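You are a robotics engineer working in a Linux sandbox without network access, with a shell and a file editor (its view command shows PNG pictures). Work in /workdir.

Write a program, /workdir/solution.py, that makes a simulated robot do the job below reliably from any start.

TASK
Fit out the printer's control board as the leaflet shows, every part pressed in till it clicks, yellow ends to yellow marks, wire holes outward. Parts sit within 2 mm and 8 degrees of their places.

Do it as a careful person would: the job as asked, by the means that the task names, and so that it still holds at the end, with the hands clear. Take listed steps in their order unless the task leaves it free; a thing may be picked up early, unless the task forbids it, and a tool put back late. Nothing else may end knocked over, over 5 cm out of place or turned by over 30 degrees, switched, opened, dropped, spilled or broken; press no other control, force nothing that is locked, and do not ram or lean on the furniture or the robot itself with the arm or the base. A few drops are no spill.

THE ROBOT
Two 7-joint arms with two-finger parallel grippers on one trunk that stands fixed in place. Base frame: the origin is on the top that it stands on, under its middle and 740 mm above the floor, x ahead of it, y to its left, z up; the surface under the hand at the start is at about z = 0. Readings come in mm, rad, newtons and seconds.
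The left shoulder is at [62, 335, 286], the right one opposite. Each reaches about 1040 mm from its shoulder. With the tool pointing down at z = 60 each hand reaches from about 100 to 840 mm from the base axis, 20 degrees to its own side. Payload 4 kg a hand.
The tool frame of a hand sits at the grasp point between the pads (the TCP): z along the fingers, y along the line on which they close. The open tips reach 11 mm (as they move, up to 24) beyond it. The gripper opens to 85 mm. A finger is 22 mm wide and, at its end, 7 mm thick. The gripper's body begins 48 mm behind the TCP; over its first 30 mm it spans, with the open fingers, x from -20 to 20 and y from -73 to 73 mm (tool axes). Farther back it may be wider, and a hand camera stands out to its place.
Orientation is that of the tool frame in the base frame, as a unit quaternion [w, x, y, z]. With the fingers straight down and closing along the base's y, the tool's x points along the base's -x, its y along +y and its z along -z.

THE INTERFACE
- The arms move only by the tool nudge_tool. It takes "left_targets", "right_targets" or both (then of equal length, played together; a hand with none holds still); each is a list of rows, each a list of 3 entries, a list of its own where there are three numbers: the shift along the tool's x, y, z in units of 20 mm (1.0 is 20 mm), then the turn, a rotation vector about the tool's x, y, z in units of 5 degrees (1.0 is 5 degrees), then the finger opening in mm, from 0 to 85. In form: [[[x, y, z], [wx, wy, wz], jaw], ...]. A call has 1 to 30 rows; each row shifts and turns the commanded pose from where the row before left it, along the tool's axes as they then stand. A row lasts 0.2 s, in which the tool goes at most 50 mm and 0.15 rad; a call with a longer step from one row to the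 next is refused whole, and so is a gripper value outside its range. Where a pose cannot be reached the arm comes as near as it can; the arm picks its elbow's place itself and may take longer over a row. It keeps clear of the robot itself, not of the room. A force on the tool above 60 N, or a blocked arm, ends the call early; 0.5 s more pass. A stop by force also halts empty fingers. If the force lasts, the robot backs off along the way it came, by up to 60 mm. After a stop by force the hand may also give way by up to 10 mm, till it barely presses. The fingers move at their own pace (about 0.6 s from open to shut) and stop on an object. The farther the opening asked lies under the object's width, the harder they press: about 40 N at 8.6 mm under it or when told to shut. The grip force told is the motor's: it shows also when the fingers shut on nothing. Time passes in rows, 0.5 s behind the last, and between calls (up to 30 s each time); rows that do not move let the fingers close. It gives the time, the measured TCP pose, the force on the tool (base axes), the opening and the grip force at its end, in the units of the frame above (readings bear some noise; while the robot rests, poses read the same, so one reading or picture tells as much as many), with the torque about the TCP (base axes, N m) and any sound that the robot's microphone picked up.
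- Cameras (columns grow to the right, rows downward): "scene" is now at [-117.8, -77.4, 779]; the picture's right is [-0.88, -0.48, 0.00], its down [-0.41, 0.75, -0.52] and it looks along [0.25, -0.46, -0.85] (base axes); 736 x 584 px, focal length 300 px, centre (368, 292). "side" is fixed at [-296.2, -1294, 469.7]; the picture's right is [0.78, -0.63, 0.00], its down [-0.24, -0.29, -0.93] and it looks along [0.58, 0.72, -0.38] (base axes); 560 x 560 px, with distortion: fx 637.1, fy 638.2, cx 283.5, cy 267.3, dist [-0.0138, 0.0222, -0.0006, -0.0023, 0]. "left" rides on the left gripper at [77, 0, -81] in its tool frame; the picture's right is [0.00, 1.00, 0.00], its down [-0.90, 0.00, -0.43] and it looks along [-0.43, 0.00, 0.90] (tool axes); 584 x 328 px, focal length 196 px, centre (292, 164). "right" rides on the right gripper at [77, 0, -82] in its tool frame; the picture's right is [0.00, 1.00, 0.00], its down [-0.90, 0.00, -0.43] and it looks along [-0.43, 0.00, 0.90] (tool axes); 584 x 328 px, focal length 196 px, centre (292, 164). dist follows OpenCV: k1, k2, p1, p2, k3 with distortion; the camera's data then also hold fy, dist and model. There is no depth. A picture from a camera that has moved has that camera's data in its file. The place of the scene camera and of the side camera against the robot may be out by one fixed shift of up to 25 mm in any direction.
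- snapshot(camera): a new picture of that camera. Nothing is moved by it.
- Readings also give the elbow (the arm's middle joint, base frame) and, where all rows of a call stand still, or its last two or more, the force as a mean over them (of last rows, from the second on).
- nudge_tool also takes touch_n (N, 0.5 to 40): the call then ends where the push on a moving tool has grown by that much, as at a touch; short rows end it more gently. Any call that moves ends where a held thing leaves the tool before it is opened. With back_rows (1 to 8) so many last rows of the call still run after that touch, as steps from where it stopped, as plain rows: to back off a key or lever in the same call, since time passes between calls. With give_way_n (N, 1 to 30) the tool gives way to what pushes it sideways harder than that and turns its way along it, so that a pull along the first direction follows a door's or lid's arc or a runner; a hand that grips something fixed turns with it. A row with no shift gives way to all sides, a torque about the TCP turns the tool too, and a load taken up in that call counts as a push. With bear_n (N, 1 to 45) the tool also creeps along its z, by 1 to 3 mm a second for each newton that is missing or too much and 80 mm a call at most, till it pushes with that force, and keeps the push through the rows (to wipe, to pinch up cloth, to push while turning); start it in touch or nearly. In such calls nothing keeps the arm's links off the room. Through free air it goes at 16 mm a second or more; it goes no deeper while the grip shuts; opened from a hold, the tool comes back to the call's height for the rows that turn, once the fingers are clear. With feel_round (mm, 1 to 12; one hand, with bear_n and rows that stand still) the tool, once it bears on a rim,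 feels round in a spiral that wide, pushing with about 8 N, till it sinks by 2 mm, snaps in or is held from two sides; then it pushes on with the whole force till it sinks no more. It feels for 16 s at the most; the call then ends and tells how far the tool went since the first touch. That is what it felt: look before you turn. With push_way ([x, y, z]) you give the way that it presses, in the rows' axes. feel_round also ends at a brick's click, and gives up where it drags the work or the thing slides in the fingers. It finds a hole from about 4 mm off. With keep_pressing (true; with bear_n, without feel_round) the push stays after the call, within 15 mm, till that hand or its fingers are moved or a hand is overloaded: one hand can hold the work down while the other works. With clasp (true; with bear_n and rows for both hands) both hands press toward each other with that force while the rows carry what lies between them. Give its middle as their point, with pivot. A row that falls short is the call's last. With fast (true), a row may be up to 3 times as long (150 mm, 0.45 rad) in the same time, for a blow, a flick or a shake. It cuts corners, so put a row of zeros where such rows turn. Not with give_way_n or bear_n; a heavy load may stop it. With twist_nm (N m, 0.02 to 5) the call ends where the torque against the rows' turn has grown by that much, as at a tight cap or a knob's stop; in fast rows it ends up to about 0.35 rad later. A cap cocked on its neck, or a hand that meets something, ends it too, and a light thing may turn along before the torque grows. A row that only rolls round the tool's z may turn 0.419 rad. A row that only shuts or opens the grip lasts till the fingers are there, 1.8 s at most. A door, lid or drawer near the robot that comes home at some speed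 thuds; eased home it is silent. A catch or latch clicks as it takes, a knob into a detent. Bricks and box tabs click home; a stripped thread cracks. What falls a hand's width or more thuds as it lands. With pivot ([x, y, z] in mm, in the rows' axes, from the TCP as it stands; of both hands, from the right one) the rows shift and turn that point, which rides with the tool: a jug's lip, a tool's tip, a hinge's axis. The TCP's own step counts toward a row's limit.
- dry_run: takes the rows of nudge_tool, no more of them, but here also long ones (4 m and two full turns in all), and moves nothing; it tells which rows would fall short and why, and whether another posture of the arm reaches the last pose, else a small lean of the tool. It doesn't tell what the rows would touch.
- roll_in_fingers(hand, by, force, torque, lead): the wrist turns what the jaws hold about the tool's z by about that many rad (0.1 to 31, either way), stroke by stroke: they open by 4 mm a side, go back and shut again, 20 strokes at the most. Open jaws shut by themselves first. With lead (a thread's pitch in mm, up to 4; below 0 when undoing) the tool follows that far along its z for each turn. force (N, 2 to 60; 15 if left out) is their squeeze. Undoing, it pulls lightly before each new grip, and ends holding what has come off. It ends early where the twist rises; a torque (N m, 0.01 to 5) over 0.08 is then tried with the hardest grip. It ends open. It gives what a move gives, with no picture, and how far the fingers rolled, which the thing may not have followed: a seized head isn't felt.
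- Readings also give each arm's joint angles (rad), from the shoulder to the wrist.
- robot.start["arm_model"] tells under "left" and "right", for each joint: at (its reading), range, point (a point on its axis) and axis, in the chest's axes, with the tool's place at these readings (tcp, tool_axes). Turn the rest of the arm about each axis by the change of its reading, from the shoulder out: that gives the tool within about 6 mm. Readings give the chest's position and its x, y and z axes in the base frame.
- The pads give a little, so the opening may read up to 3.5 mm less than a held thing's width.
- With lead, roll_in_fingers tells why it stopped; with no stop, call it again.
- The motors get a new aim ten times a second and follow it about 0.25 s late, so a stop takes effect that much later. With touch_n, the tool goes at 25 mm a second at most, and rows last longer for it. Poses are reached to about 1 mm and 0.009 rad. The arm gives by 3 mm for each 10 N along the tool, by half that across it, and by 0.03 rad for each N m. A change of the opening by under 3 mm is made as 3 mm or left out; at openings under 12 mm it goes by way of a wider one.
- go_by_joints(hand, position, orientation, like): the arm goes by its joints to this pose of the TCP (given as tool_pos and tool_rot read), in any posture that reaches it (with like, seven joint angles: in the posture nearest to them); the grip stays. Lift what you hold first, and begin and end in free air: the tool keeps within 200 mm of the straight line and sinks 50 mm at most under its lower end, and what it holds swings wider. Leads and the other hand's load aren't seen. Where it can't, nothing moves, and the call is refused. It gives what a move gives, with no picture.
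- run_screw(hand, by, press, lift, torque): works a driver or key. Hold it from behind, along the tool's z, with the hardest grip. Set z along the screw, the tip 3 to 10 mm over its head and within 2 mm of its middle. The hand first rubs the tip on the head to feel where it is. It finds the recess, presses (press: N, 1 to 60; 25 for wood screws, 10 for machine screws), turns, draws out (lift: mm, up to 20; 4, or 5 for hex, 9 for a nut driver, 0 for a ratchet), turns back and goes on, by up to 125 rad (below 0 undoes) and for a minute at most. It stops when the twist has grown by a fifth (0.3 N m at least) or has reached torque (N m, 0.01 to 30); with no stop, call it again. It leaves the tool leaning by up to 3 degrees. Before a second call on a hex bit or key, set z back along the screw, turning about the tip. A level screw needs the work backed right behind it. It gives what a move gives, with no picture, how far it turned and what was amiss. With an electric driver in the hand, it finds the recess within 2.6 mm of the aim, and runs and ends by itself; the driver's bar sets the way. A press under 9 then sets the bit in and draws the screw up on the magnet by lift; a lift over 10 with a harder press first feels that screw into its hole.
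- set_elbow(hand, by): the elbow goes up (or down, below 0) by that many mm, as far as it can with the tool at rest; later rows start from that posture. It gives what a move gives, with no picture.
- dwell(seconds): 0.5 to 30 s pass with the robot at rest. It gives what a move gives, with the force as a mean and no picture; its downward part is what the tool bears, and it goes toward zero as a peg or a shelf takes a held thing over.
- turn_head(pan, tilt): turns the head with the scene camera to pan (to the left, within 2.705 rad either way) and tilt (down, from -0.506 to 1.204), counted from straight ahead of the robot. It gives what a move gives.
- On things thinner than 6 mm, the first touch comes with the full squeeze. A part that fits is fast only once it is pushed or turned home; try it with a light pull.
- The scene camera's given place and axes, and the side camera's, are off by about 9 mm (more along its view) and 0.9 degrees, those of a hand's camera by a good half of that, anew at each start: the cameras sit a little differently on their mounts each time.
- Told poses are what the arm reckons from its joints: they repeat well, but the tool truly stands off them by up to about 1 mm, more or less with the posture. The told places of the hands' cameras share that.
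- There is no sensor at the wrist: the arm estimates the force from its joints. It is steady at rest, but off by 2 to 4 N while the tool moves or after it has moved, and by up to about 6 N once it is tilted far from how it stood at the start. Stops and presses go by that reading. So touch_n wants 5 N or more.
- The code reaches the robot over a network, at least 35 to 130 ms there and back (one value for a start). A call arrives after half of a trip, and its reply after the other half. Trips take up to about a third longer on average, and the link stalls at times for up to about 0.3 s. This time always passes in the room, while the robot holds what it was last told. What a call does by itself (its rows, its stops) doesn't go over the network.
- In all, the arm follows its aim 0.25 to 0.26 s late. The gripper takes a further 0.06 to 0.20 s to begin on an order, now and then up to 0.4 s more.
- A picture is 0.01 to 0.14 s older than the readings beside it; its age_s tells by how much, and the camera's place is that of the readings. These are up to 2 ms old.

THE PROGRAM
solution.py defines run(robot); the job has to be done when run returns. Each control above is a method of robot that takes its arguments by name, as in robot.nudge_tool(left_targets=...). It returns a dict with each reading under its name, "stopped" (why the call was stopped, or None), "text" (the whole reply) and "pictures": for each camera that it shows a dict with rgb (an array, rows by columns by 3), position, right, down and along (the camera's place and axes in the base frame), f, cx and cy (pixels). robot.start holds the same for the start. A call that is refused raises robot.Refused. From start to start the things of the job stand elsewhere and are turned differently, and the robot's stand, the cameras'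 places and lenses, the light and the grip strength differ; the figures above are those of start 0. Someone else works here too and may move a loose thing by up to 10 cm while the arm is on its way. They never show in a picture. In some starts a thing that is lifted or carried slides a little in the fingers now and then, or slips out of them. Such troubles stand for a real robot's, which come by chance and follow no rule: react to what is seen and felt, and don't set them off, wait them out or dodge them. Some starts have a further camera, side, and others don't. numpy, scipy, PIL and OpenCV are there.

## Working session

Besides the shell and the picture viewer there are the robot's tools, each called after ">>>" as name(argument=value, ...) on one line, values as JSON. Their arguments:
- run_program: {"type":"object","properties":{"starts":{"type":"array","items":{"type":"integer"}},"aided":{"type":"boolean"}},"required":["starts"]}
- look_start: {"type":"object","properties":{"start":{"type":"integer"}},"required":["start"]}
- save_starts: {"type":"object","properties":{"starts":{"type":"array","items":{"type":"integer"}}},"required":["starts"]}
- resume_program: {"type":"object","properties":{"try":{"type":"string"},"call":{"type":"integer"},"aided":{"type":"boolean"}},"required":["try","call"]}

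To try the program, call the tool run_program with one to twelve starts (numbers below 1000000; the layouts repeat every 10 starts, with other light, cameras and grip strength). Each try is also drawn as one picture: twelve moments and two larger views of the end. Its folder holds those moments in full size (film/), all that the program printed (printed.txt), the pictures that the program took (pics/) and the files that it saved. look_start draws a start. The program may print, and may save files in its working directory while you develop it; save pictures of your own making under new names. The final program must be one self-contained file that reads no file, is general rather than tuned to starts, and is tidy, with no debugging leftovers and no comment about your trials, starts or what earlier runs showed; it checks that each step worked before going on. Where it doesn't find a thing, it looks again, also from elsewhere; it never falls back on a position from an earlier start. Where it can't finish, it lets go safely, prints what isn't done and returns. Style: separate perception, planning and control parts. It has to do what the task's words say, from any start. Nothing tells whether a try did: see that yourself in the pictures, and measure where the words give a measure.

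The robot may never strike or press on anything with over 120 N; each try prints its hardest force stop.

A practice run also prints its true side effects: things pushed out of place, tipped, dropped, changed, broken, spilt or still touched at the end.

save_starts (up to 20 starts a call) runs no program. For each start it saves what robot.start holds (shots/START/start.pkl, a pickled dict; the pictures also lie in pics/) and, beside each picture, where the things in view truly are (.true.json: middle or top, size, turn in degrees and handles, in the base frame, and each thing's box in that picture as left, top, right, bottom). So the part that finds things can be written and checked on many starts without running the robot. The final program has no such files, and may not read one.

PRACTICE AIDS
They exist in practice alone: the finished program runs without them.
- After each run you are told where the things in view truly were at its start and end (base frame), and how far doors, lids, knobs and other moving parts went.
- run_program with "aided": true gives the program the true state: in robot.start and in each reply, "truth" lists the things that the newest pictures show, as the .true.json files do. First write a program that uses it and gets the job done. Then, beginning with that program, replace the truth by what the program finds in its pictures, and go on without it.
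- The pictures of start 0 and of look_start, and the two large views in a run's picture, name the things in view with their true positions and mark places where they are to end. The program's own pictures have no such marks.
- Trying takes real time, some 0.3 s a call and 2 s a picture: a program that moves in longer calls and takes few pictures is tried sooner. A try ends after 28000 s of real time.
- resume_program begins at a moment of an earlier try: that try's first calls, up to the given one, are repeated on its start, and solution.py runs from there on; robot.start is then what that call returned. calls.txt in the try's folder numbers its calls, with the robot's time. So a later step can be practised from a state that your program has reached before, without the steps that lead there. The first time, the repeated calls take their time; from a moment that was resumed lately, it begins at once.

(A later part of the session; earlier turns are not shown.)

```bash
cd /workdir && cat src/b_shapes.py src/c_fit.py src/d_camera.py
```

```text
# ======================================================================================
# Shapes of the things
# ======================================================================================

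# Colour against the bench top's grey, least and most brightness, most white sheen.
PALETTE = {
    'any': ((1.0, 1.0, 1.0), 0.0, 3.0, 0.0),
    'pcb': ((0.42, 0.85, 0.55), 0.4, 1.4, 0.4),
    'black': ((0.5, 0.5, 0.5), 0.1, 1.5, 0.0),
    'hole': ((0.2, 0.2, 0.2), 0.1, 2.5, 0.0),
    'metal': ((1.4, 1.4, 1.4), 0.22, 2.0, 0.0),
    'white': ((1.8, 1.75, 1.65), 0.3, 1.8, 0.0),
    'print': ((1.2, 1.17, 1.1), 0.3, 2.2, 0.0),
    'yellow': ((1.8, 1.5, 0.3), 0.5, 1.3, 0.5),
    'gold': ((1.5, 1.1, 0.3), 0.3, 1.8, 0.4),
    'red': ((1.6, 0.3, 0.25), 0.5, 1.4, 0.6),
    'blue': ((0.35, 0.65, 1.5), 0.5, 1.4, 0.6),
    'navy': ((0.25, 0.5, 1.0), 0.25, 2.8, 0.3),
    'purple': ((0.65, 0.35, 0.95), 0.35, 1.4, 0.3),
    'orange': ((1.9, 1.0, 0.45), 0.4, 1.3, 0.4),
    'green': ((0.8, 1.55, 0.8), 0.35, 1.3, 0.4),
    'pink': ((1.6, 1.0, 1.15), 0.35, 1.3, 0.2),
    'pins': ((1.1, 0.9, 0.55), 0.25, 2.4, 0.4),
}
MATERIAL = {name: i for i, name in enumerate(PALETTE)}
COLOURS = np.array([v[0] for v in PALETTE.values()], np.float32)
SHADES = np.array([v[1:] for v in PALETTE.values()], np.float32)
CORNER_BITS = np.array(list(itertools.product((0, 1), repeat=3)))
FACE_CORNERS = np.array([[0, 1, 3, 2], [4, 5, 7, 6], [0, 1, 5, 4], [2, 3, 7, 6], [0, 2, 6, 4], [1, 3, 7, 5]])


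def nearest_shade(colours, materials):
    """The nearest look that a material can take, lit or shaded and with some sheen."""
    base, (least, most, sheen) = COLOURS[materials], np.moveaxis(SHADES[materials], -1, 0)
    tint = base - base.mean(-1, keepdims=True)
    scale = np.clip((colours * tint).sum(-1) / ((tint ** 2).sum(-1) + 1e-6), least, most)
    white = np.clip(colours.mean(-1) - scale * base.mean(-1), 0, sheen)[..., None]
    scale = np.clip(((colours - white) * base).sum(-1) / (base ** 2).sum(-1), least, most)
    return scale[..., None] * base + white


@dataclass
class Box:
    """Middle in x and y, size in x and y, bottom and top. A box with a `face` is a print on it."""
    material: str
    x: float
    y: float
    dx: float
    dy: float
    z0: float
    z1: float
    bevel: float = 0.0
    taper: tuple = (0.0, 0.0, 0.0)
    face: int = None
    group: str = ''

    def hull(self, low, high):
        """Corner points of the box with its bevels and its pointed lower end."""
        if not self.bevel and not any(self.taper):
            return None
        points = []
        for bits in CORNER_BITS:
            corner, inward = np.where(bits, high, low), 1 - 2 * bits
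            cuts = (1 - np.eye(3)) * self.bevel
            if any(self.taper) and not bits[2]:
                cuts = np.array([[*self.taper[:2], 0], [self.bevel, 0, self.taper[2]], [0, self.bevel, self.taper[2]]])
            points.extend(corner + inward * cuts)
        return np.array(points)


def mark(material, x, y, dx, dy, z, group=''):
    return Box(material, x, y, dx, dy, z, z + 0.01, face=5, group=group)


class Shape:
    """A rigid thing made of boxes that can be painted back to front."""

    def __init__(self, boxes):
        self.boxes = boxes
        self.low = np.array([(b.x - b.dx / 2, b.y - b.dy / 2, b.z0) for b in boxes])
        self.high = np.array([(b.x + b.dx / 2, b.y + b.dy / 2, b.z1) for b in boxes])
        self.corners = np.where(CORNER_BITS, self.high[:, None], self.low[:, None])
        self.outline = np.where(CORNER_BITS, self.high.max(0), self.low.min(0))
        self.radius = np.linalg.norm(self.outline[-1] - self.outline[0]) / 2
        self.hulls = [b.hull(low, high) for b, low, high in zip(boxes, self.low, self.high)]
        self.has_face = np.array([[b.face in (None, face) for face in range(6)] for b in boxes])
        self.material = [MATERIAL[b.material] for b in boxes]
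        names = [b.material + b.group for b in boxes]
        self.group = [names.index(name) for name in names]
        self.tree = self._split(np.arange(len(boxes)))

    def _split(self, members):
        if len(members) == 1:
            return int(members[0])
        best = None
        for axis in range(3):
            order = members[np.argsort(self.low[members, axis] + self.high[members, axis])]
            below = np.maximum.accumulate(self.high[order, axis])[:-1]
            above = np.minimum.accumulate(self.low[order, axis][::-1])[::-1][1:]
            score = np.minimum(above - below + 1e-6, 0) - 1e-9 * np.abs(np.arange(len(below)) - len(below) / 2)
            i = int(score.argmax())
            if best is None or score[i] > best[0]:
                best = (score[i], axis, (above[i] + below[i]) / 2, order[:i + 1], order[i + 1:])
        return best[1], best[2], self._split(best[3]), self._split(best[4])

    def back_to_front(self, eye):
        stack = [self.tree]
        while stack:
            node = stack.pop()
            if isinstance(node, int):
                yield node
            else:
                stack.extend(node[2:] if eye[node[0]] < node[1] else node[:1:-1])


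# ======================================================================================
# Perception: drawing shapes and fitting them to pictures
# ======================================================================================

@dataclass
class View:
    """A picture, its camera's pose and what the hand was doing."""
    rgb: np.ndarray
    camera: np.ndarray
    f: float
    centre: np.ndarray
    blur: float = 0.7
    tool: np.ndarray = None
    gap: float = 85.0
    hand: str = ''
    free: np.ndarray = None
    ground: np.ndarray = None

    def project(self, points):
        p = apply(inverse(self.camera), points)
        return self.centre + self.f * p[..., :2] / np.maximum(p[..., 2:], 1.0)

    def shows(self, points):
        """Which of the points fall on free pixels of the picture."""
        u, v = np.rint(self.project(points)).astype(int).T
        h, w = self.free.shape
        inside = (u >= 0) & (u < w) & (v >= 0) & (v < h) & (apply(inverse(self.camera), points)[:, 2] > 20)
        return inside & (self.free[v.clip(0, h - 1), u.clip(0, w - 1)] > 0)

    def rays(self, pixels):
        p = (np.asarray(pixels, float) - self.centre) / self.f
        return np.concatenate([p, np.ones_like(p[..., :1])], -1) @ self.camera[:3, :3].T

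    def on_plane(self, pixels, z):
        r = self.rays(pixels)
        return self.camera[:3, 3] + r * ((z - self.camera[2, 3]) / np.minimum(r[..., 2:], -1e-3))

    def window(self, points, margin):
        """The pixel box (left, top, right, bottom) around these points."""
        uv = self.project(points)
        size = self.rgb.shape[1::-1]
        low = np.clip(np.floor(uv.min(0)) - margin, 0, size)
        high = np.clip(np.ceil(uv.max(0)) + margin, 0, size)
        return np.r_[low, high].astype(int)


def crop(image, window):
    return image[window[1]:window[3], window[0]:window[2]]


def smooth(image, sigma):
    return cv2.GaussianBlur(image, (0, 0), sigma, borderType=cv2.BORDER_REPLICATE).reshape(image.shape)


def fill_in(image, weight, sigma):
    """Smooth estimate of the image from the pixels that carry weight."""
    stack = np.dstack([image * weight[..., None], weight]).astype(np.float32)
    small = cv2.resize(stack, None, fx=.25, fy=.25, interpolation=cv2.INTER_AREA)
    wide = cv2.resize(smooth(small, sigma), stack.shape[1::-1])
    stack = smooth(stack, sigma) + 0.01 * wide + 1e-6 * stack.mean((0, 1))
    return stack[..., :3] / np.maximum(stack[..., 3:], 1e-12)


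def draw(view, window, bodies, fine=1):
    """Paints (shape, pose) bodies in order; gives face numbers per pixel and a table of the faces.

    A table row holds the body, the face's shade group, its material and its plane of inverse depth.
    """
    ids = np.zeros(((window[3] - window[1]) * fine, (window[2] - window[0]) * fine), np.uint16)
    table = [(-1, 0, -1, 0, 0, 0)]
    origin = (view.centre - window[:2] + 0.5) * fine - 0.5
    for body, (shape, at) in enumerate(bodies):
        seen = inverse(view.camera) @ at
        eye = inverse(seen)[:3, 3]
        corners = apply(seen, shape.corners)
        uv = origin + view.f * fine * corners[..., :2] / np.maximum(corners[..., 2:], 1.0)
        shown = (corners[..., 2].min(1) > 5) & (uv.max(1) > 0).all(1) & (uv.min(1) < ids.shape[::-1]).all(1)
        uv = (uv * 16).astype(np.float32)
        height = np.stack([eye - shape.low, eye - shape.high], -1).reshape(-1, 6)
        facing = (height * (-1, 1, -1, 1, -1, 1) > 0.01) & shape.has_face
        for box in shape.back_to_front(eye):
            if not shown[box]:
                continue
            hull = None
            if shape.hulls[box] is not None:
                p = apply(seen, shape.hulls[box])
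                hull = cv2.convexHull(((origin + view.f * fine * p[:, :2] / p[:, 2:]) * 16).astype(np.float32))
            for face in np.flatnonzero(facing[box]):
                polygon = uv[box, FACE_CORNERS[face]]
                if hull is not None:
                    polygon = cv2.intersectConvexConvex(polygon, hull)[1]
                    if polygon is None:
                        continue
                cv2.fillConvexPoly(ids, np.rint(polygon).astype(np.int32), len(table), cv2.LINE_8, 4)
                table.append((body, 1 + 1000 * body + 6 * shape.group[box] + face, shape.material[box],
                              *(-seen[:3, face // 2] / height[box, face])))
    return ids, np.array(table)


class Comparison:
    """A drawing of bodies, coloured to match a window of a picture, and what is left over."""

    def __init__(self, view, window, bodies, soften=0.0, fine=3, true_colours=False):
        self.view, self.window, self.bodies = view, window, bodies
        self.sigma = float(np.hypot(view.blur, soften))
        image = np.ascontiguousarray(crop(view.rgb, window))
        self.image = smooth(image, soften) if soften else image
        ids, self.table = draw(view, window, bodies, fine)
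        self.ids = ids[fine // 2::fine, fine // 2::fine]
        _, first, label = np.unique(self.table[:, 1], return_index=True, return_inverse=True)
        self.materials = self.table[first, 2].astype(int)
        h, w, k = *image.shape[:2], len(first)
        cell = (np.arange(h * fine)[:, None] // fine * w + np.arange(w * fine) // fine) * k
        cover = np.bincount((cell + label[ids]).ravel(), minlength=h * w * k).astype(np.float32)
        self.cover = smooth(cover.reshape(h, w, k), self.sigma) / fine ** 2
        self.trust = np.clip(1 - 4 * self.cover[..., self.materials == MATERIAL['any']].sum(-1), 0, 1)
        if view.free is not None:
            self.trust = self.trust * crop(view.free, window)
        self._colour(true_colours)

    def _colour(self, true_colours):
        """Flat colours for the faces; smooth ones for the background and the circuit board."""
        self.drawn = np.zeros_like(self.image)
        flat = (self.materials >= 0) & (self.materials != MATERIAL['pcb'])
        for ground in (self.materials < 0, self.materials == MATERIAL['pcb']):
            if ground.any():
                share = self.cover[..., ground].sum(-1)
                pure = np.clip(share * 25 - 24, 0, 1) * self.trust
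                if self.view.ground is not None and ground[0]:
                    pure = pure * crop(self.view.ground, self.window)
                self.drawn += share[..., None] * fill_in(self.image, pure + 1e-9, 2 + self.sigma)
        a = self.cover[..., flat].reshape(-1, flat.sum())
        rows = np.flatnonzero(a.sum(1) > 0.02)
        rest = (self.image - self.drawn).reshape(-1, 3)[rows]
        usual = COLOURS[self.materials[flat]] * 0.8
        weight = self.trust.ravel()[rows]
        colours = usual
        for _ in range(2):
            aw = a[rows].T * weight
            colours = np.linalg.solve(aw @ a[rows] + 0.3 * np.eye(len(usual)), aw @ rest + 0.3 * usual)
            weight = self.trust.ravel()[rows] / (1 + ((rest - a[rows] @ colours) ** 2).sum(1) / 0.5 ** 2)
        if true_colours:
            colours = nearest_shade(colours, self.materials[flat])
        self.colours = dict(zip(np.flatnonzero(flat), colours))
        self.drawn += (a @ colours.astype(np.float32)).reshape(self.image.shape)
        self.left = self.image - self.drawn
        self.error = (self.left ** 2).sum(-1)

    def cost(self, scale=0.3):
        return float((np.log1p(self.error / scale ** 2) * self.trust).sum())

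    def normal_equations(self, body, scale=0.25):
        """For a small motion of one body, in its own frame."""
        h, w = self.ids.shape
        u, v = np.meshgrid((np.arange(w) + self.window[0] - self.view.centre[0]) / self.view.f,
                           (np.arange(h) + self.window[1] - self.view.centre[1]) / self.view.f)
        plane = (self.table[:, 3:] * (self.table[:, :1] == body))[self.ids]
        near = (plane[..., 0] * u + plane[..., 1] * v + plane[..., 2]).astype(np.float32)
        near = cv2.dilate(near, np.ones((2 * int(1.5 * self.sigma + 1) + 1,) * 2, np.uint8))
        du, dv = (cv2.Sobel(self.drawn, cv2.CV_32F, i, 1 - i, ksize=1) / 2 for i in (1, 0))
        use = (near > 0) & ((du ** 2 + dv ** 2).sum(-1) > (0.03 / self.sigma) ** 2) & (self.trust > 0)
        u, v, near, du, dv = u[use], v[use], near[use], du[use], dv[use]
        to_body = inverse(self.bodies[body][1]) @ self.view.camera
        points = apply(to_body, np.c_[u, v, np.ones_like(u)] / near[:, None])
        slope = np.stack([du, dv, -du * u[:, None] - dv * v[:, None]], -1)
        slope = -(self.view.f * near)[:, None, None] * slope @ to_body[:3, :3].T
        jacobian = np.concatenate([slope, np.cross(points[:, None], slope)], -1).reshape(-1, 6)
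        weight = np.repeat(self.trust[use] / (scale ** 2 + self.error[use]), 3) / max(1.0, self.sigma ** 2)
        weighted = jacobian.T * weight
        return weighted @ jacobian, weighted @ self.left[use].ravel()


def fit_pose(shape, start, views, softens, prior=None, scenery=None, windows=None, **options):
    """Refines a shape's pose in the views. prior(pose) gives an offset and its stiffness.

    Returns the pose, its information matrix (in the shape's frame) and the last comparisons.
    """
    at = start
    for soften in softens:
        for _ in range(4):
            info, pull, seen = np.zeros((6, 6)), np.zeros(6), []
            for i, view in enumerate(views):
                window = windows[i] if windows else view.window(apply(at, shape.outline), int(7 + 3 * soften))
                if min(window[2:] - window[:2]) < 8:
                    continue
                bodies = (scenery[i] if scenery else []) + [(shape, at)]
                seen.append(Comparison(view, window, bodies, soften, 2 if soften > 1 else 3, **options))
                h, g = seen[-1].normal_equations(len(bodies) - 1)
                info, pull = info + h, pull + g
            stiffness = np.diag([1e-2] * 3 + [1.0] * 3)
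            if prior:
                offset, held = prior(at)
                stiffness, pull = stiffness + held, pull - held @ offset
            step = np.linalg.solve(info + stiffness, pull)
            size = np.linalg.norm(step[:3]) + shape.radius * np.linalg.norm(step[3:])
            at = at @ twist(step * min(1, (3 + 3 * soften) / (size + 1e-9)))
            if size < 0.06 + 0.3 * soften:
                break
    return at, info, seen


def held_near(anchor, mm, degrees, about=(0, 0, 0), axes=np.eye(3)):
    """A prior that holds the point `about` of a pose near `anchor`, by so much along and about the axes."""
    spread = np.r_[np.broadcast_to(mm, 3), np.radians(np.broadcast_to(degrees, 3))]
    carry = np.eye(6)
    carry[:3, 3:] = np.cross(about, np.eye(3))

    def prior(at):
        to_axes = np.kron(np.eye(2), axes.T @ at[:3, :3]) @ carry
        offset = -untwist(inverse(at @ shift(about)) @ anchor @ shift(about))
        return np.linalg.solve(carry, offset), to_axes.T @ np.diag(spread ** -2.0) @ to_axes
    return prior


CAMERA_MOUNT = shift(77, 0, -81.5) @ turn(EY, -25.5) @ turn(EZ, 90)
OPEN_ZONE = (-40, 330)


def tip_reach(gap):
    """How far the finger tips stand beyond the TCP; they swing on links of 57.5 mm."""
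    return np.sqrt(57.5 ** 2 - (gap / 2 - 5.7) ** 2) - 33.0


def gripper_blocks(gap):
    """Convex blocks, in the tool frame, that cover the gripper as its camera sees it. The pads come first."""
    y, z = gap / 2, tip_reach(gap)

    def prism(x, *outline):
        return np.array([(side * x, *corner) for side in (-1, 1) for corner in outline])
    finger = [prism(11, (y, z), (y + 7, z), (y + 7, z - 38), (y, z - 38)),
              prism(7.5, (y + 6, z - 3), (y + 10, z - 4), (y + 14, z - 25), (y + 19, z - 42), (y + 6, z - 52)),
              prism(13.5, (y + 2, z - 41), (y + 8, z - 34), (y + 28, z - 44), (y + 33, z - 50), (y + 4, z - 57)),
              prism(19.5, (y + 1, z - 44), (y + 8, z - 38), (y + 15, z - 45), (20, -84), (6, -80)),
              prism(8, (y + 21, z - 47), (y + 33, z - 45), (74 + y / 20, -72), (58, -95), (20, -80))]
    return [block * (1, side, 1) for block in finger for side in (1, -1)] + [prism(30, (-38, -62), (38, -62), (38, -90), (-38, -90))]


def clear_of_gripper(view, margin):
    """Mask of the pixels that the gripper leaves free."""
    hidden = np.zeros(view.rgb.shape[:2], np.uint8)
    for block in gripper_blocks(view.gap):
        cv2.fillConvexPoly(hidden, cv2.convexHull(np.rint(view.project(apply(view.tool, block))).astype(np.int32)), 1)
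    return 1 - cv2.dilate(hidden, np.ones((2 * margin + 1,) * 2, np.uint8)).astype(np.float32)


def in_open_zone(view):
    """Mask of the pixels that look at the strip before the robot where no furniture stands."""
    h, w = view.rgb.shape[:2]
    x = view.on_plane(np.dstack(np.meshgrid(np.arange(w), np.arange(h))), 0)[..., 0]
    return (x > OPEN_ZONE[0]) & (x < OPEN_ZONE[1])


def hide_balls(view, balls):
    """Takes what the balls cover out of the view's free pixels."""
    seen = apply(inverse(view.camera), balls[:, :3])
    for (u, v), at, radius in zip(view.project(balls[:, :3]), seen, balls[:, 3]):
        if at[2] > 1.2 * radius and np.linalg.norm(at[:2]) < 2.5 * at[2]:
            cv2.circle(view.free, (int(u), int(v)), int(view.f * radius * np.linalg.norm(at) / at[2] ** 2), 0, -1)


class HandCamera:
    """What has been found out about a hand's camera."""

    def __init__(self, hand):
        self.hand, self.mount, self.blur, self.grey = hand, CAMERA_MOUNT.copy(), 0.7, np.full(3, 105.0)
        self.calibrated = False

    def view(self, picture, tool, gap, robot_balls):
        """The picture with its colours taken against the bench top's grey."""
        view = View(np.float32(picture['rgb']), tool @ self.mount, picture['f'],
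                    np.array([picture['cx'], picture['cy']]) - 0.5, self.blur, tool, gap, self.hand)
        view.free = clear_of_gripper(view, 3)
        hide_balls(view, robot_balls)
        top = view.rgb[(view.free > 0) & in_open_zone(view) & (np.ptp(view.rgb, axis=-1) < 0.2 * view.rgb.max(-1))]
        if len(top) > 8000:
            self.grey = np.median(top, axis=0)
        view.rgb /= np.float32(self.grey)
        return view

    def revised(self, view):
        """An earlier view with the camera as it is known now."""
        view = replace(view, camera=view.tool @ self.mount, blur=self.blur)
        return replace(view, free=view.free * clear_of_gripper(view, 3))
```

```bash
cd /workdir && cat src/e_scene.py src/e_things.py
```

```text
# ======================================================================================
# Perception: the bench top, the furniture, the holders and the board
# ======================================================================================

STEP = 4.0
XS, YS = np.arange(-100, 640, STEP), np.arange(-1100, 1100, STEP)
GRID = np.dstack([*np.meshgrid(XS, YS), np.zeros((len(YS), len(XS)))])
BOARD_HEIGHT, FURNITURE_TOP, WORK_SPAN = 25.6, 275.0, 540.0


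def from_above(view, mask, z=0.0):
    """A mask laid onto the level plane at height z; zero where the picture doesn't show that plane."""
    points = GRID + z * EZ
    pixels = view.project(points).astype(np.float32)
    pixels[apply(inverse(view.camera), points)[..., 2] < 20] = -9
    return cv2.remap((mask * view.free).astype(np.float32), pixels, None, cv2.INTER_LINEAR)


def votes(views, test, z):
    """For each cell of the plane, the share of the views of it in which its colour passes the test."""
    passed = sum(from_above(view, test(view.rgb), z) for view in views)
    return passed / (sum(from_above(view, 1, z) for view in views) + 0.1)


def cover(view, outlines, margin=0):
    """Mask of what convex things, given by their corners, cover in the picture."""
    mask = np.zeros(view.rgb.shape[:2], np.uint8)
    for corners in outlines:
        if apply(inverse(view.camera), corners)[:, 2].max() > 5:
            cv2.fillConvexPoly(mask, cv2.convexHull(np.rint(view.project(corners).clip(-3e4, 3e4)).astype(np.int32)), 1)
    return grown(mask, margin)


def grown(mask, margin):
    return cv2.dilate(mask.astype(np.uint8), np.ones((2 * margin + 1,) * 2, np.uint8)) > 0


def opened(mask, size):
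    return ndimage.binary_opening(mask, np.ones((size, size), bool))


def colourfulness(rgb):
    return np.ptp(rgb, axis=-1) / (rgb.mean(-1) + 0.25)


def is_board_green(rgb):
    return (rgb[..., 1] > 1.3 * rgb[..., 0]) & (rgb[..., 1] > 1.1 * rgb[..., 2])


def is_pink(rgb):
    r, g, b = np.moveaxis(rgb, -1, 0)
    return (r > 1.3 * g) & (r < 2.3 * g) & (b > 1.03 * g) & (r > 1.12 * b)


def is_white(rgb):
    return (rgb.min(-1) > 1.3) & (rgb[..., 2] < 1.1 * rgb[..., 0])


def bare_top(view):
    """Mask of the bare bench top: the even grey that runs on from the open zone before the robot."""
    soft = smooth(view.rgb, 1.0)
    level = np.log(soft + 0.1)
    slope = np.hypot(cv2.Sobel(level, cv2.CV_32F, 1, 0), cv2.Sobel(level, cv2.CV_32F, 0, 1)).max(-1) / 8
    grey = (colourfulness(soft) < 0.18) & (view.free > 0)
    if not grey.any():
        return grey
    even = grey & (slope < max(0.018, 2.6 * np.median(slope[grey])))
    count, labels = cv2.connectedComponents(opened(even, 3).astype(np.uint8), connectivity=4)
    keep = np.bincount(labels[in_open_zone(view)], minlength=count) > 300
    keep[0] = False
    return grown(keep[labels], 1) & grey


def board_outline(views, yaws):
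    """Where the circuit board's green lies best in the views, as a pose that may be off by half a turn."""
    green, white = votes(views, is_board_green, BOARD_HEIGHT), votes(views, is_white, BOARD_HEIGHT)
    around = np.dstack([*np.meshgrid(*[np.arange(-38, 39) * STEP] * 2), np.zeros((77, 77))])
    best = (-np.inf, None)
    for yaw in yaws:
        beyond = (np.abs(apply(turn(EZ, -yaw), around)) - BOARD.high[0])[..., :2].max(-1)
        inside, ring = ((m / m.sum()).astype(np.float32) for m in (beyond < 0, (beyond > 0) & (beyond < 24)))
        score = cv2.filter2D(green, -1, inside - ring) - cv2.filter2D(white, -1, ring)
        cell = np.unravel_index(score.argmax(), score.shape)
        best = max(best, (score[cell], shift(GRID[cell] + BOARD_HEIGHT * EZ) @ turn(EZ, yaw)), key=lambda b: b[0])
    return best[1] if best[0] > 0.25 else None


def find_board(views):
    """The board's pose from far views of the whole bench, or None."""
    outline = board_outline(views, range(0, 180, 4))
    if outline is None:
        return None
    view = max(views, key=lambda v: (v.shows(apply(outline, BOARD.outline)).sum(), -np.linalg.norm((v.camera - outline)[:3, 3])))
    outline = board_outline([view], [np.degrees(untwist(outline)[5])]) if len(views) > 1 else outline
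    fits = [fit_pose(BOARD, at, [view], [2, 1, 0.5], held_near(at, 8, (1, 1, 4)), true_colours=True)
            for at in (outline, outline @ turn(EZ, 180))]
    return min(fits, key=lambda fit: fit[2][0].cost() / fit[2][0].trust.sum())[0]


def calibrate(views, board, board_doubt):
    """From views of the board by one hand: its camera's mount, the board's pose and the camera's blur."""
    seen = []
    for view in views:
        start = board_outline([view], [np.degrees(untwist(board)[5])])
        if start is None or apart(start, board)[0] > 45:
            start = board
        at, info, _ = fit_pose(BOARD, start, [view], [3, 1.5, 0.7, 0], held_near(start, 15, (1, 1, 2)))
        spread = np.linalg.inv(info / 4 + 1e-6 * np.eye(6)) + np.diag([0.3] * 3 + [0.002] * 3) ** 2
        seen.append((view, at, np.linalg.cholesky(np.linalg.inv(spread)).T))
    level = shift(*board[:2, 3], BOARD_HEIGHT) @ turn(EZ, np.degrees(untwist(board)[5]))
    doubts = np.r_[8, 8, 8, 0.01, 0.01, 0.01, board_doubt, board_doubt, 0.6, 0.003, 0.003, board_doubt / 150]

    def misfit(x):
        mount, at = CAMERA_MOUNT @ twist(x[:6]), level @ twist(x[6:])
        return np.concatenate([x / doubts] + [weight @ untwist(inverse(view.tool @ mount @ inverse(view.camera) @ fit) @ at)
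                                              for view, fit, weight in seen])
    x = least_squares(misfit, np.zeros(12), x_scale=doubts, loss='soft_l1', f_scale=3).x

    def blur_cost(blur):
        return sum(Comparison(replace(view, blur=blur), view.window(apply(at, BOARD.outline), 4), [(BOARD, at)]).cost()
                   for view, at, _ in seen[:2])
    return CAMERA_MOUNT @ twist(x[:6]), level @ twist(x[6:]), min((0.45, 0.6, 0.8, 1.0, 1.25, 1.6), key=blur_cost)


def find_holders(views):
    """Poses of the pink parts holders."""
    pink = opened(votes(views, is_pink, HOLDER.high[0, 2]) > 0.55, 3)
    count, labels, stats, _ = cv2.connectedComponentsWithStats(grown(pink, 1).astype(np.uint8))
    holders = []
    for label in range(1, count):
        if stats[label, cv2.CC_STAT_AREA] * STEP ** 2 > 8000:
            (x, y), (w, h), angle = cv2.minAreaRect(GRID[(labels == label) & pink][:, :2].astype(np.float32))
            at = shift(x, y, 0) @ turn(EZ, angle + 90 * (w > h))
            near = [view for view in views if view.shows(apply(at, HOLDER.outline)).sum() >= 3]
            holders.append(fit_pose(HOLDER, at, near, [3, 1.5, 0.7], held_near(at, (8, 8, 0.3), (0.1, 0.1, 5)))[0])
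    return holders


class TopMap:
    """Which cells of the bench top have been seen bare, and where furniture stands on the rest."""

    def __init__(self):
        self.seen, self.bare, self.white = np.zeros((3, *GRID.shape[:2]), bool)

    def add(self, view, bare):
        self.seen |= from_above(view, 1) > 0.9
        self.bare |= from_above(view, bare) > 0.9
        self.white |= from_above(view, is_white(view.rgb)) > 0.5

    def spots(self, middle):
        """Points near the middle with bare top all round them."""
        near = (GRID[..., 0] > 40) & (GRID[..., 0] < 460) & (np.abs(GRID[..., 1] - middle) < 420)
        return GRID[::6, ::6][(~grown(~self.bare, 6) & near)[::6, ::6]][:, :2]

    def unseen(self, middle):
        """Points of the work area that no view has shown."""
        near = (GRID[..., 0] > OPEN_ZONE[0]) & (GRID[..., 0] < 480) & (np.abs(GRID[..., 1] - middle) < WORK_SPAN)
        return GRID[opened(~self.seen & near, 3)]

    def furniture(self, low_things):
        """Upright blocks, and slopes for white sheets that lean back, on all that is not bare or known to be low."""
        unknown = ~self.bare & (GRID[..., 0] > OPEN_ZONE[1] - 40)
        unknown[unknown] = low_things.clearance(np.c_[GRID[unknown], np.zeros(unknown.sum())] + (0, 0, 4, 0)) > 6
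        unknown[:, -9:] = True
        first = opened(unknown, 9).argmax(1)
        front = XS[first]
        white = np.take_along_axis(self.white, np.minimum(first[:, None] + np.arange(1, 6), len(XS) - 1), 1).mean(1) > 0.3
        labels, count = ndimage.label(ndimage.median_filter(white, 21))
        upright, solids = np.ones(len(YS), bool), Solids()
        for rows in (np.flatnonzero(labels == label + 1) for label in range(count)):
            foot = self._foot_line(YS[rows], front[rows]) if len(rows) * STEP > 280 else None
            if foot:
                at, half = foot
                upright[rows] = False
                solids += Solids.block((0, -half, 0), (160, half, 320), at @ turn(EY, 30))
                solids += Solids.block((150, -half, 0), (320, half, FURNITURE_TOP), at)
        start = 0
        for row in range(1, len(YS) + 1):
            if row == len(YS) or upright[row] != upright[start] or np.ptp(front[start:row + 1]) > 2 * STEP:
                if upright[start]:
                    solids += Solids.block((front[start:row].min() - 8, YS[start] - STEP, 0), (900, YS[row - 1] + STEP, FURNITURE_TOP))
                start = row
        return solids

    @staticmethod
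    def _foot_line(ys, xs):
        slope, offset = theilslopes(xs, ys)[:2]
        on_line = np.abs(xs - offset - slope * ys) < 8
        if on_line.mean() < 0.6:
            return None
        first, last = ys[on_line][[0, -1]]
        middle = (first + last) / 2
        return shift(offset + slope * middle, middle, 0) @ turn(EZ, -np.degrees(np.arctan(slope))), (last - first) / 2 + 14


# ======================================================================================
# Perception: the parts
# ======================================================================================

HUE_LIMITS = (12, 36, 70, 175, 246, 325)
RED, ORANGE, YELLOW, GREEN, BLUE, PURPLE, WHITE = range(7)
USUAL_HUES = {
    STEPPER: [(0, 15, 8, 0, 62, 12, 3), (0, 6, 3, 0, 13, 75, 3)],
    EXTRUDER: [(1, 36, 56, 0, 0, 6, 1), (0, 12, 10, 0, 2, 73, 3)],
    FUSE_20: [(0, 3, 92, 0, 0, 0, 5)], FUSE_15: [(0, 0, 0, 0, 90, 0, 10)], FUSE_10: [(88, 2, 0, 0, 0, 0, 10)],
    RELAY: [(0, 1, 1, 0, 1, 0, 97)], RADIO: [(0, 5, 15, 0, 42, 1, 37), (0, 10, 10, 0, 70, 1, 9)],
    NARROW: [(0, 0, 0, 97, 0, 0, 3)], WIDE: [(2, 96, 0, 0, 0, 0, 2)], BRIDGE: [(2, 97, 0, 0, 0, 0, 1)],
}
LONGEST_SMALL_PART = 75.0


@dataclass
class Blob:
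    """A coloured patch in a view: its pixels, the box round it on the bench and its share of each hue."""
    view: View
    pixels: np.ndarray
    pose: np.ndarray
    size: np.ndarray
    hues: np.ndarray
    whole: bool

    @property
    def distance(self):
        """From the camera; a blob that is cut off counts as a far one."""
        return np.linalg.norm((self.view.camera - self.pose)[:3, 3]) + 500 * (not self.whole)

    def share_in(self, mask):
        return mask[self.pixels[:, 1], self.pixels[:, 0]].mean()

    def likeness(self, kind):
        """From 0 to 1."""
        if (kind is BRIDGE) != (self.size[1] > LONGEST_SMALL_PART) and (self.whole or kind is not BRIDGE):
            return 0.0
        return max(np.sqrt(self.hues * usual / 100).sum() for usual in USUAL_HUES[kind])


def hue_classes(view, bare):
    """For each pixel its hue; -1 for grey and for the holders' pink."""
    soft = smooth(view.rgb, 0.6)
    angle = cv2.cvtColor(soft, cv2.COLOR_RGB2HSV)[..., 0]
    hue = np.digitize(angle, HUE_LIMITS) % 6
    hue[(angle > 312) & (angle < 354) & (soft[..., 0] < 2.5 * soft[..., 1])] = -1
    top = fill_in(soft, bare + np.float32(1e-4), 10).mean(-1)
    white = soft.min(-1) > 1.3 * np.maximum(top, 0.75)
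    return np.where(colourfulness(soft) > 0.27, hue, np.where(white, WHITE, -1))


def find_blobs(view, bare, board, holders, hidden):
    """Patches of the size of a part that lie amid the bare top, the holders and the board."""
    hue = hue_classes(view, bare)
    on_holder = cover(view, [apply(at, HOLDER.outline) for at in holders], 3)
    on_board = cover(view, apply(board, np.vstack([BOARD.corners, PLATE.corners[1:]])), 2)
    hue[on_holder & (hue == RED) & (view.rgb[..., 0] < np.maximum(2.5 * view.rgb[..., 1], 0.7))] = -1
    hue[grown(on_board, 3) & (hue == GREEN) & (view.rgb[..., 1] < 1.0)] = -1
    usable = (view.free > 0) & ~on_board & ~hidden
    coloured = opened((hue >= 0) & usable, 2)
    fans = grown(opened(hue == ORANGE, 4), int(17 * view.f / view.camera[2, 3])) & (view.rgb.max(-1) < 0.5) & usable
    ground = bare | on_holder | on_board | cover(view, apply(board, PLATE.corners))
    cut = grown(np.pad(view.free[1:-1, 1:-1], 1) == 0, 1)
    count, labels, stats, _ = cv2.connectedComponentsWithStats(grown(coloured | fans, 1).astype(np.uint8))
    blobs = []
    for label in range(1, count):
        x, y, w, h, _ = stats[label]
        window = np.array([max(x - 12, 0), max(y - 12, 0), x + w + 12, y + h + 12])
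        patch = crop(labels, window) == label
        pixels = np.argwhere(patch & crop(coloured, window))[:, ::-1] + window[:2]
        ring = grown(patch, 10) & ~grown(patch, 4) & (crop(view.free, window) > 0)
        if len(pixels) < 12 or crop(ground, window)[ring].sum() <= 0.45 * ring.sum():
            continue
        (x, y), size, angle = cv2.minAreaRect(view.on_plane(pixels, 9)[:, :2].astype(np.float32))
        hues = np.bincount(hue[pixels[:, 1], pixels[:, 0]], minlength=7) / len(pixels)
        if min(size) > 3.5 and 9 < max(size) < (260 if hues[ORANGE] > 0.7 else LONGEST_SMALL_PART):
            blobs.append(Blob(view, pixels, shift(x, y, 9) @ turn(EZ, angle + 90 * (size[0] > size[1])), np.sort(size), hues,
                              not cut[pixels[:, 1], pixels[:, 0]].any()))
    return blobs


def crossing(blobs):
    """Where the lines of sight to the blobs meet, kept near the bench top."""
    matrix, vector = np.diag([1e-4, 1e-4, 0.03]), np.diag([1e-4, 1e-4, 0.03]) @ blobs[0].pose[:3, 3]
    for blob in blobs:
        eye = blob.view.camera[:3, 3]
        way = unit(blob.pose[:3, 3] - eye)
        across = (np.eye(3) - np.outer(way, way)) * (1 if blob.whole else 0.05)
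        matrix, vector = matrix + across, vector + across @ eye
    return np.linalg.solve(matrix, vector)


class Patch:
    """A window of a view round a part, with how much better each material suits a pixel than the ground."""

    def __init__(self, view, outline):
        self.view, self.window = view, view.window(outline, 5)
        image, free = crop(view.rgb, self.window), crop(view.free, self.window)
        ground = fill_in(image, crop(view.ground, self.window) * free + np.float32(1e-6), 3)

        def misfit(expected):
            return np.log1p(((image - expected) ** 2).sum(-1) / 0.3 ** 2) * free
        self.empty = misfit(ground)
        gains = np.array([self.empty - misfit(nearest_shade(image, m)) - 0.1 for m in MATERIAL.values()], np.float32)
        gains[MATERIAL['any']] = gains[1:].max(0) / 2
        self.gains = np.pad(gains, ((0, 0), (1, 1), (1, 1)))

    def scores(self, shape, at, offsets):
        """How well the shape suits the window at a pose, moved by each of the offsets."""
        ids, table = draw(self.view, self.window, [(shape, at)])
        rows, columns = np.nonzero(ids)
        du, dv = np.rint(self.view.project(at[:3, 3] + offsets) - self.view.project(at[:3, 3])).astype(int).T[..., None]
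        h, w = self.gains.shape[1:]
        return self.gains[table[ids[rows, columns], 2].astype(int), (rows + dv + 1).clip(0, h - 1), (columns + du + 1).clip(0, w - 1)].sum(1)


@dataclass
class Reading:
    """A part's kind and pose as read from views, the share of the picture's misfit that it explains, and its cost."""
    kind: Kind
    pose: np.ndarray
    explained: float
    cost: float


def with_ground(view, centre, radius):
    """The view with a mask of the pixels that may show what a part lies on."""
    soft = smooth(view.rgb, 0.6)
    pink = (soft[..., 0] > soft[..., 2]) & (soft[..., 2] > soft[..., 1]) & (soft[..., 0] < 2.5 * soft[..., 1])
    usual = np.median(crop(soft, view.window(centre + 1.6 * radius * (2 * CORNER_BITS - 1), 3)).mean(-1))
    odd = ((colourfulness(soft) > 0.27) & ~pink) | (soft.min(-1) > 1.35 * max(usual, 0.75))
    margin = int(3 * view.f / np.linalg.norm(view.camera[:3, 3] - centre) + view.blur)
    return replace(view, ground=np.float32(~grown(opened(odd, 2), margin)))


def same_pose(kind, a, b, mm=5, degrees=25):
    gaps = [apart(a @ shift(kind.middle), b @ turn(EZ, half) @ shift(kind.middle)) for half in (0, 180)[:1 + kind.reversible]]
    return any(gap[0] < mm and gap[1] < degrees for gap in gaps)


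def about_middle(kind, at, mm, degrees):
    return held_near(at, mm, degrees, kind.middle)


def read_part(kind, at, patches, softens, prior):
    views, windows = [p.view for p in patches], [p.window for p in patches]
    at, _, seen = fit_pose(kind.shape, at, views, softens, prior, windows=windows, true_colours=True)
    cost = sum(c.cost() + (p.empty * (1 - c.trust)).sum() * 0.3 for c, p in zip(seen, patches))
    near = [c.cover[..., c.materials >= 0].sum(-1) > 0.02 for c in seen]
    left = sum((np.log1p(c.error / 0.3 ** 2) * c.trust)[mask].sum() for c, mask in zip(seen, near))
    before = sum((p.empty * c.trust)[mask].sum() for c, p, mask in zip(seen, patches, near))
    return Reading(kind, at, 1 - left / (before + 5), cost)


def resting(kind, at, levels):
    """The pose laid flat on one of the levels, if it nearly rests there."""
    rest = max(kind.rests, key=lambda r: r[2, :3] @ at[2, :3])
    if rest[2, :3] @ at[2, :3] < np.cos(np.radians(9)):
        return None
    flat = pose(Rotation.align_vectors([EZ], [at[:3, :3] @ rest[2, :3]])[0].as_matrix() @ at[:3, :3])
    middle, flat = apply(at, kind.middle), kind.set_down(flat)
    height = middle[2] - apply(flat, kind.middle)[2]
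    level = min(levels, key=lambda z: abs(z - height))
    return shift(middle[0], middle[1], level) @ flat if abs(level - height) < 3.5 else None


def guesses(kind, centre, blob, leaning):
    """Poses in which a part may lie at a place."""
    yaws = range(0, 360, 15)
    if kind is BRIDGE:
        across = np.degrees(untwist(blob.pose)[5])
        return [shift(*centre[:2], 0) @ turn(EZ, across + off - np.degrees(np.arctan2(-rest[0, 1], rest[1, 1]))) @ rest
                for rest in kind.rests if abs(rest[2, 1]) < 0.2 for off in (-12, -6, 0, 6, 12, 168, 174, 180, 186, 192)]
    poses = [turn(EZ, yaw) @ rest for rest in kind.rests for yaw in yaws[:12 if kind.reversible and abs(rest[2, 2]) > 0.9 else 24]]
    if leaning:
        poses += [kind.set_down(pose(rot)) for rot in Rotation.random(700, random_state=1).as_matrix()]
    return [shift(*centre[:2], leaning * max(0, centre[2] - apply(at, kind.middle)[2])) @ at for at in poses]


def recognise(blobs, kinds, levels, leaning):
    """Readings of the part that the blobs show from several sides, the best first."""
    centre, widest = crossing(blobs), max(blobs, key=lambda blob: (blob.whole, -blob.size[1]))
    half = np.r_[widest.size / 2 + 22, 26] if kinds == [BRIDGE] else np.array([1, 1, 0.8]) * max(19, widest.size[1] / 2 + 4)
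    reach = 18 if kinds == [BRIDGE] else 4.5 + max(0, widest.size[1] - 30) / 2
    outline = apply(shift(centre) @ pose(widest.pose[:3, :3]), half * (2 * CORNER_BITS - 1))
    patches = [Patch(with_ground(blob.view, centre, half[1]), outline) for blob in blobs]
    steps = np.linspace(-reach, reach, 7 if reach < 7 else 11)
    offsets = np.array([(x, y, 0) for x in steps for y in steps])
    rough = []
    for kind in kinds:
        for at in guesses(kind, centre, widest, leaning):
            scores = sum(patch.scores(kind.shape, at, offsets) for patch in patches[:3])
            rough.append((scores.max(), kind, shift(offsets[scores.argmax()]) @ at))
    readings, tried = [], []
    for _, kind, at in sorted(rough, key=lambda guess: -guess[0]):
        if not any(kind is other and same_pose(kind, at, start, 8, 24) for other, start in tried):
            tried.append((kind, at))
            readings.append(read_part(kind, at, patches, [1.8, 0.9], about_middle(kind, at, (6, 6, 4), 12)))
            if len(tried) == 7 + 5 * leaning:
                break
    best = min(readings, key=lambda reading: reading.cost)
    turned = [best.pose @ shift(best.kind.middle) @ turn(EZ, a) @ shift(-best.kind.middle) for a in (180, 90, 270)]
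    for at in turned[best.kind.reversible:3 if best.kind in (NARROW, RADIO, RELAY) else 1]:
        readings.append(read_part(best.kind, at, patches, [1.5, 0.9], about_middle(best.kind, at, 3, 6)))
    final = []
    for reading in sorted(readings, key=lambda r: r.cost):
        if len(final) < 3 and not any(r.kind is reading.kind and same_pose(r.kind, r.pose, reading.pose) for r in final):
            final.append(polish(reading, patches, levels, leaning))
    return sorted(final, key=lambda reading: reading.cost)


def polish(reading, patches, levels, leaning):
    """The reading fitted finely: flat on a level if that suits the pictures about as well."""
    kind = reading.kind
    free = read_part(kind, reading.pose, patches, [0.5, 0], about_middle(kind, reading.pose, 4, 8))
    flat = resting(kind, free.pose, levels)
    if flat is not None:
        flat = read_part(kind, flat, patches, [0.5, 0], about_middle(kind, flat, (4, 4, 0.3), (0.2, 0.2, 8)))
        if not leaning or flat.cost < 1.12 * free.cost:
            return flat
    return replace(free, cost=free.cost * (1.03 if leaning else 1.2))


def confirm(kind, at, view):
    """The reading of a part from one near view, close to where it was found before."""
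    centre = apply(at, kind.middle)
    patch = Patch(with_ground(view, centre, kind.shape.radius), apply(at, kind.shape.outline + 3 * (2 * CORNER_BITS - 1)))
    return read_part(kind, at, [patch], [1.5, 0.6, 0], about_middle(kind, at, (1, 1, 0.3), (0.2, 0.2, 1.5)))


def without(view, outlines, margin=2):
    """The view with what these convex things cover left out."""
    return replace(view, free=view.free * ~cover(view, outlines, margin))


def locate_board(board, view, round_place, doubt):
    """The board's pose from one near view, fitted round one place on it."""
    window = view.window(apply(board, round_place + (70, 70, 10) * (2 * CORNER_BITS - 1)), 0)
    prior = held_near(board, (doubt, doubt, 1.0), (0.1, 0.1, doubt / 4), round_place)
    softens = [3, 1.5, 0.6, 0] if doubt > 3 else [1, 0]
    return fit_pose(BOARD, board, [view], softens, prior, windows=[window])[0]


def read_against(kind, shape, at, view, board, softens, prior):
    """The reading of a part from one view in which the board may lie behind it."""
    window = view.window(apply(at, shape.outline + 5 * (2 * CORNER_BITS - 1)), 6)
    scenery = [(PLATE, board), (BOARD, board)]
    at, _, seen = fit_pose(shape, at, [view], softens, prior, [scenery], [window], true_colours=True)
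    if not seen:
        return Reading(kind, at, 0.0, np.inf)
    own = (seen[0].table[seen[0].ids, 0] == len(scenery)) * seen[0].trust
    return Reading(kind, at, 1 - (np.log1p(seen[0].error / 0.3 ** 2) * own).sum() / (own.sum() + 1e-3), seen[0].cost())


def read_in_hand(kind, handle, held, view, board):
    """The reading of a held part, in the tool frame. The pads leave it free to slide and to turn between them."""
    at = view.tool @ held
    prior = held_near(at, (2, 0.4, 2), (0.7, 6, 0.7), handle.middle, view.tool[:3, :3])
    reading = read_against(kind, kind.shape, at, view, board, [2.5, 1.2, 0.5, 0], prior)
    return replace(reading, pose=inverse(view.tool) @ reading.pose)


def read_in_seat(kind, goal, view, board):
    """The reading of a part that should sit in its seat; it may stand higher or askew."""
    return read_against(kind, kind.body, goal, view, board, [2, 1, 0], held_near(goal, (0.4, 0.4, 3), (2, 2, 1)))
```

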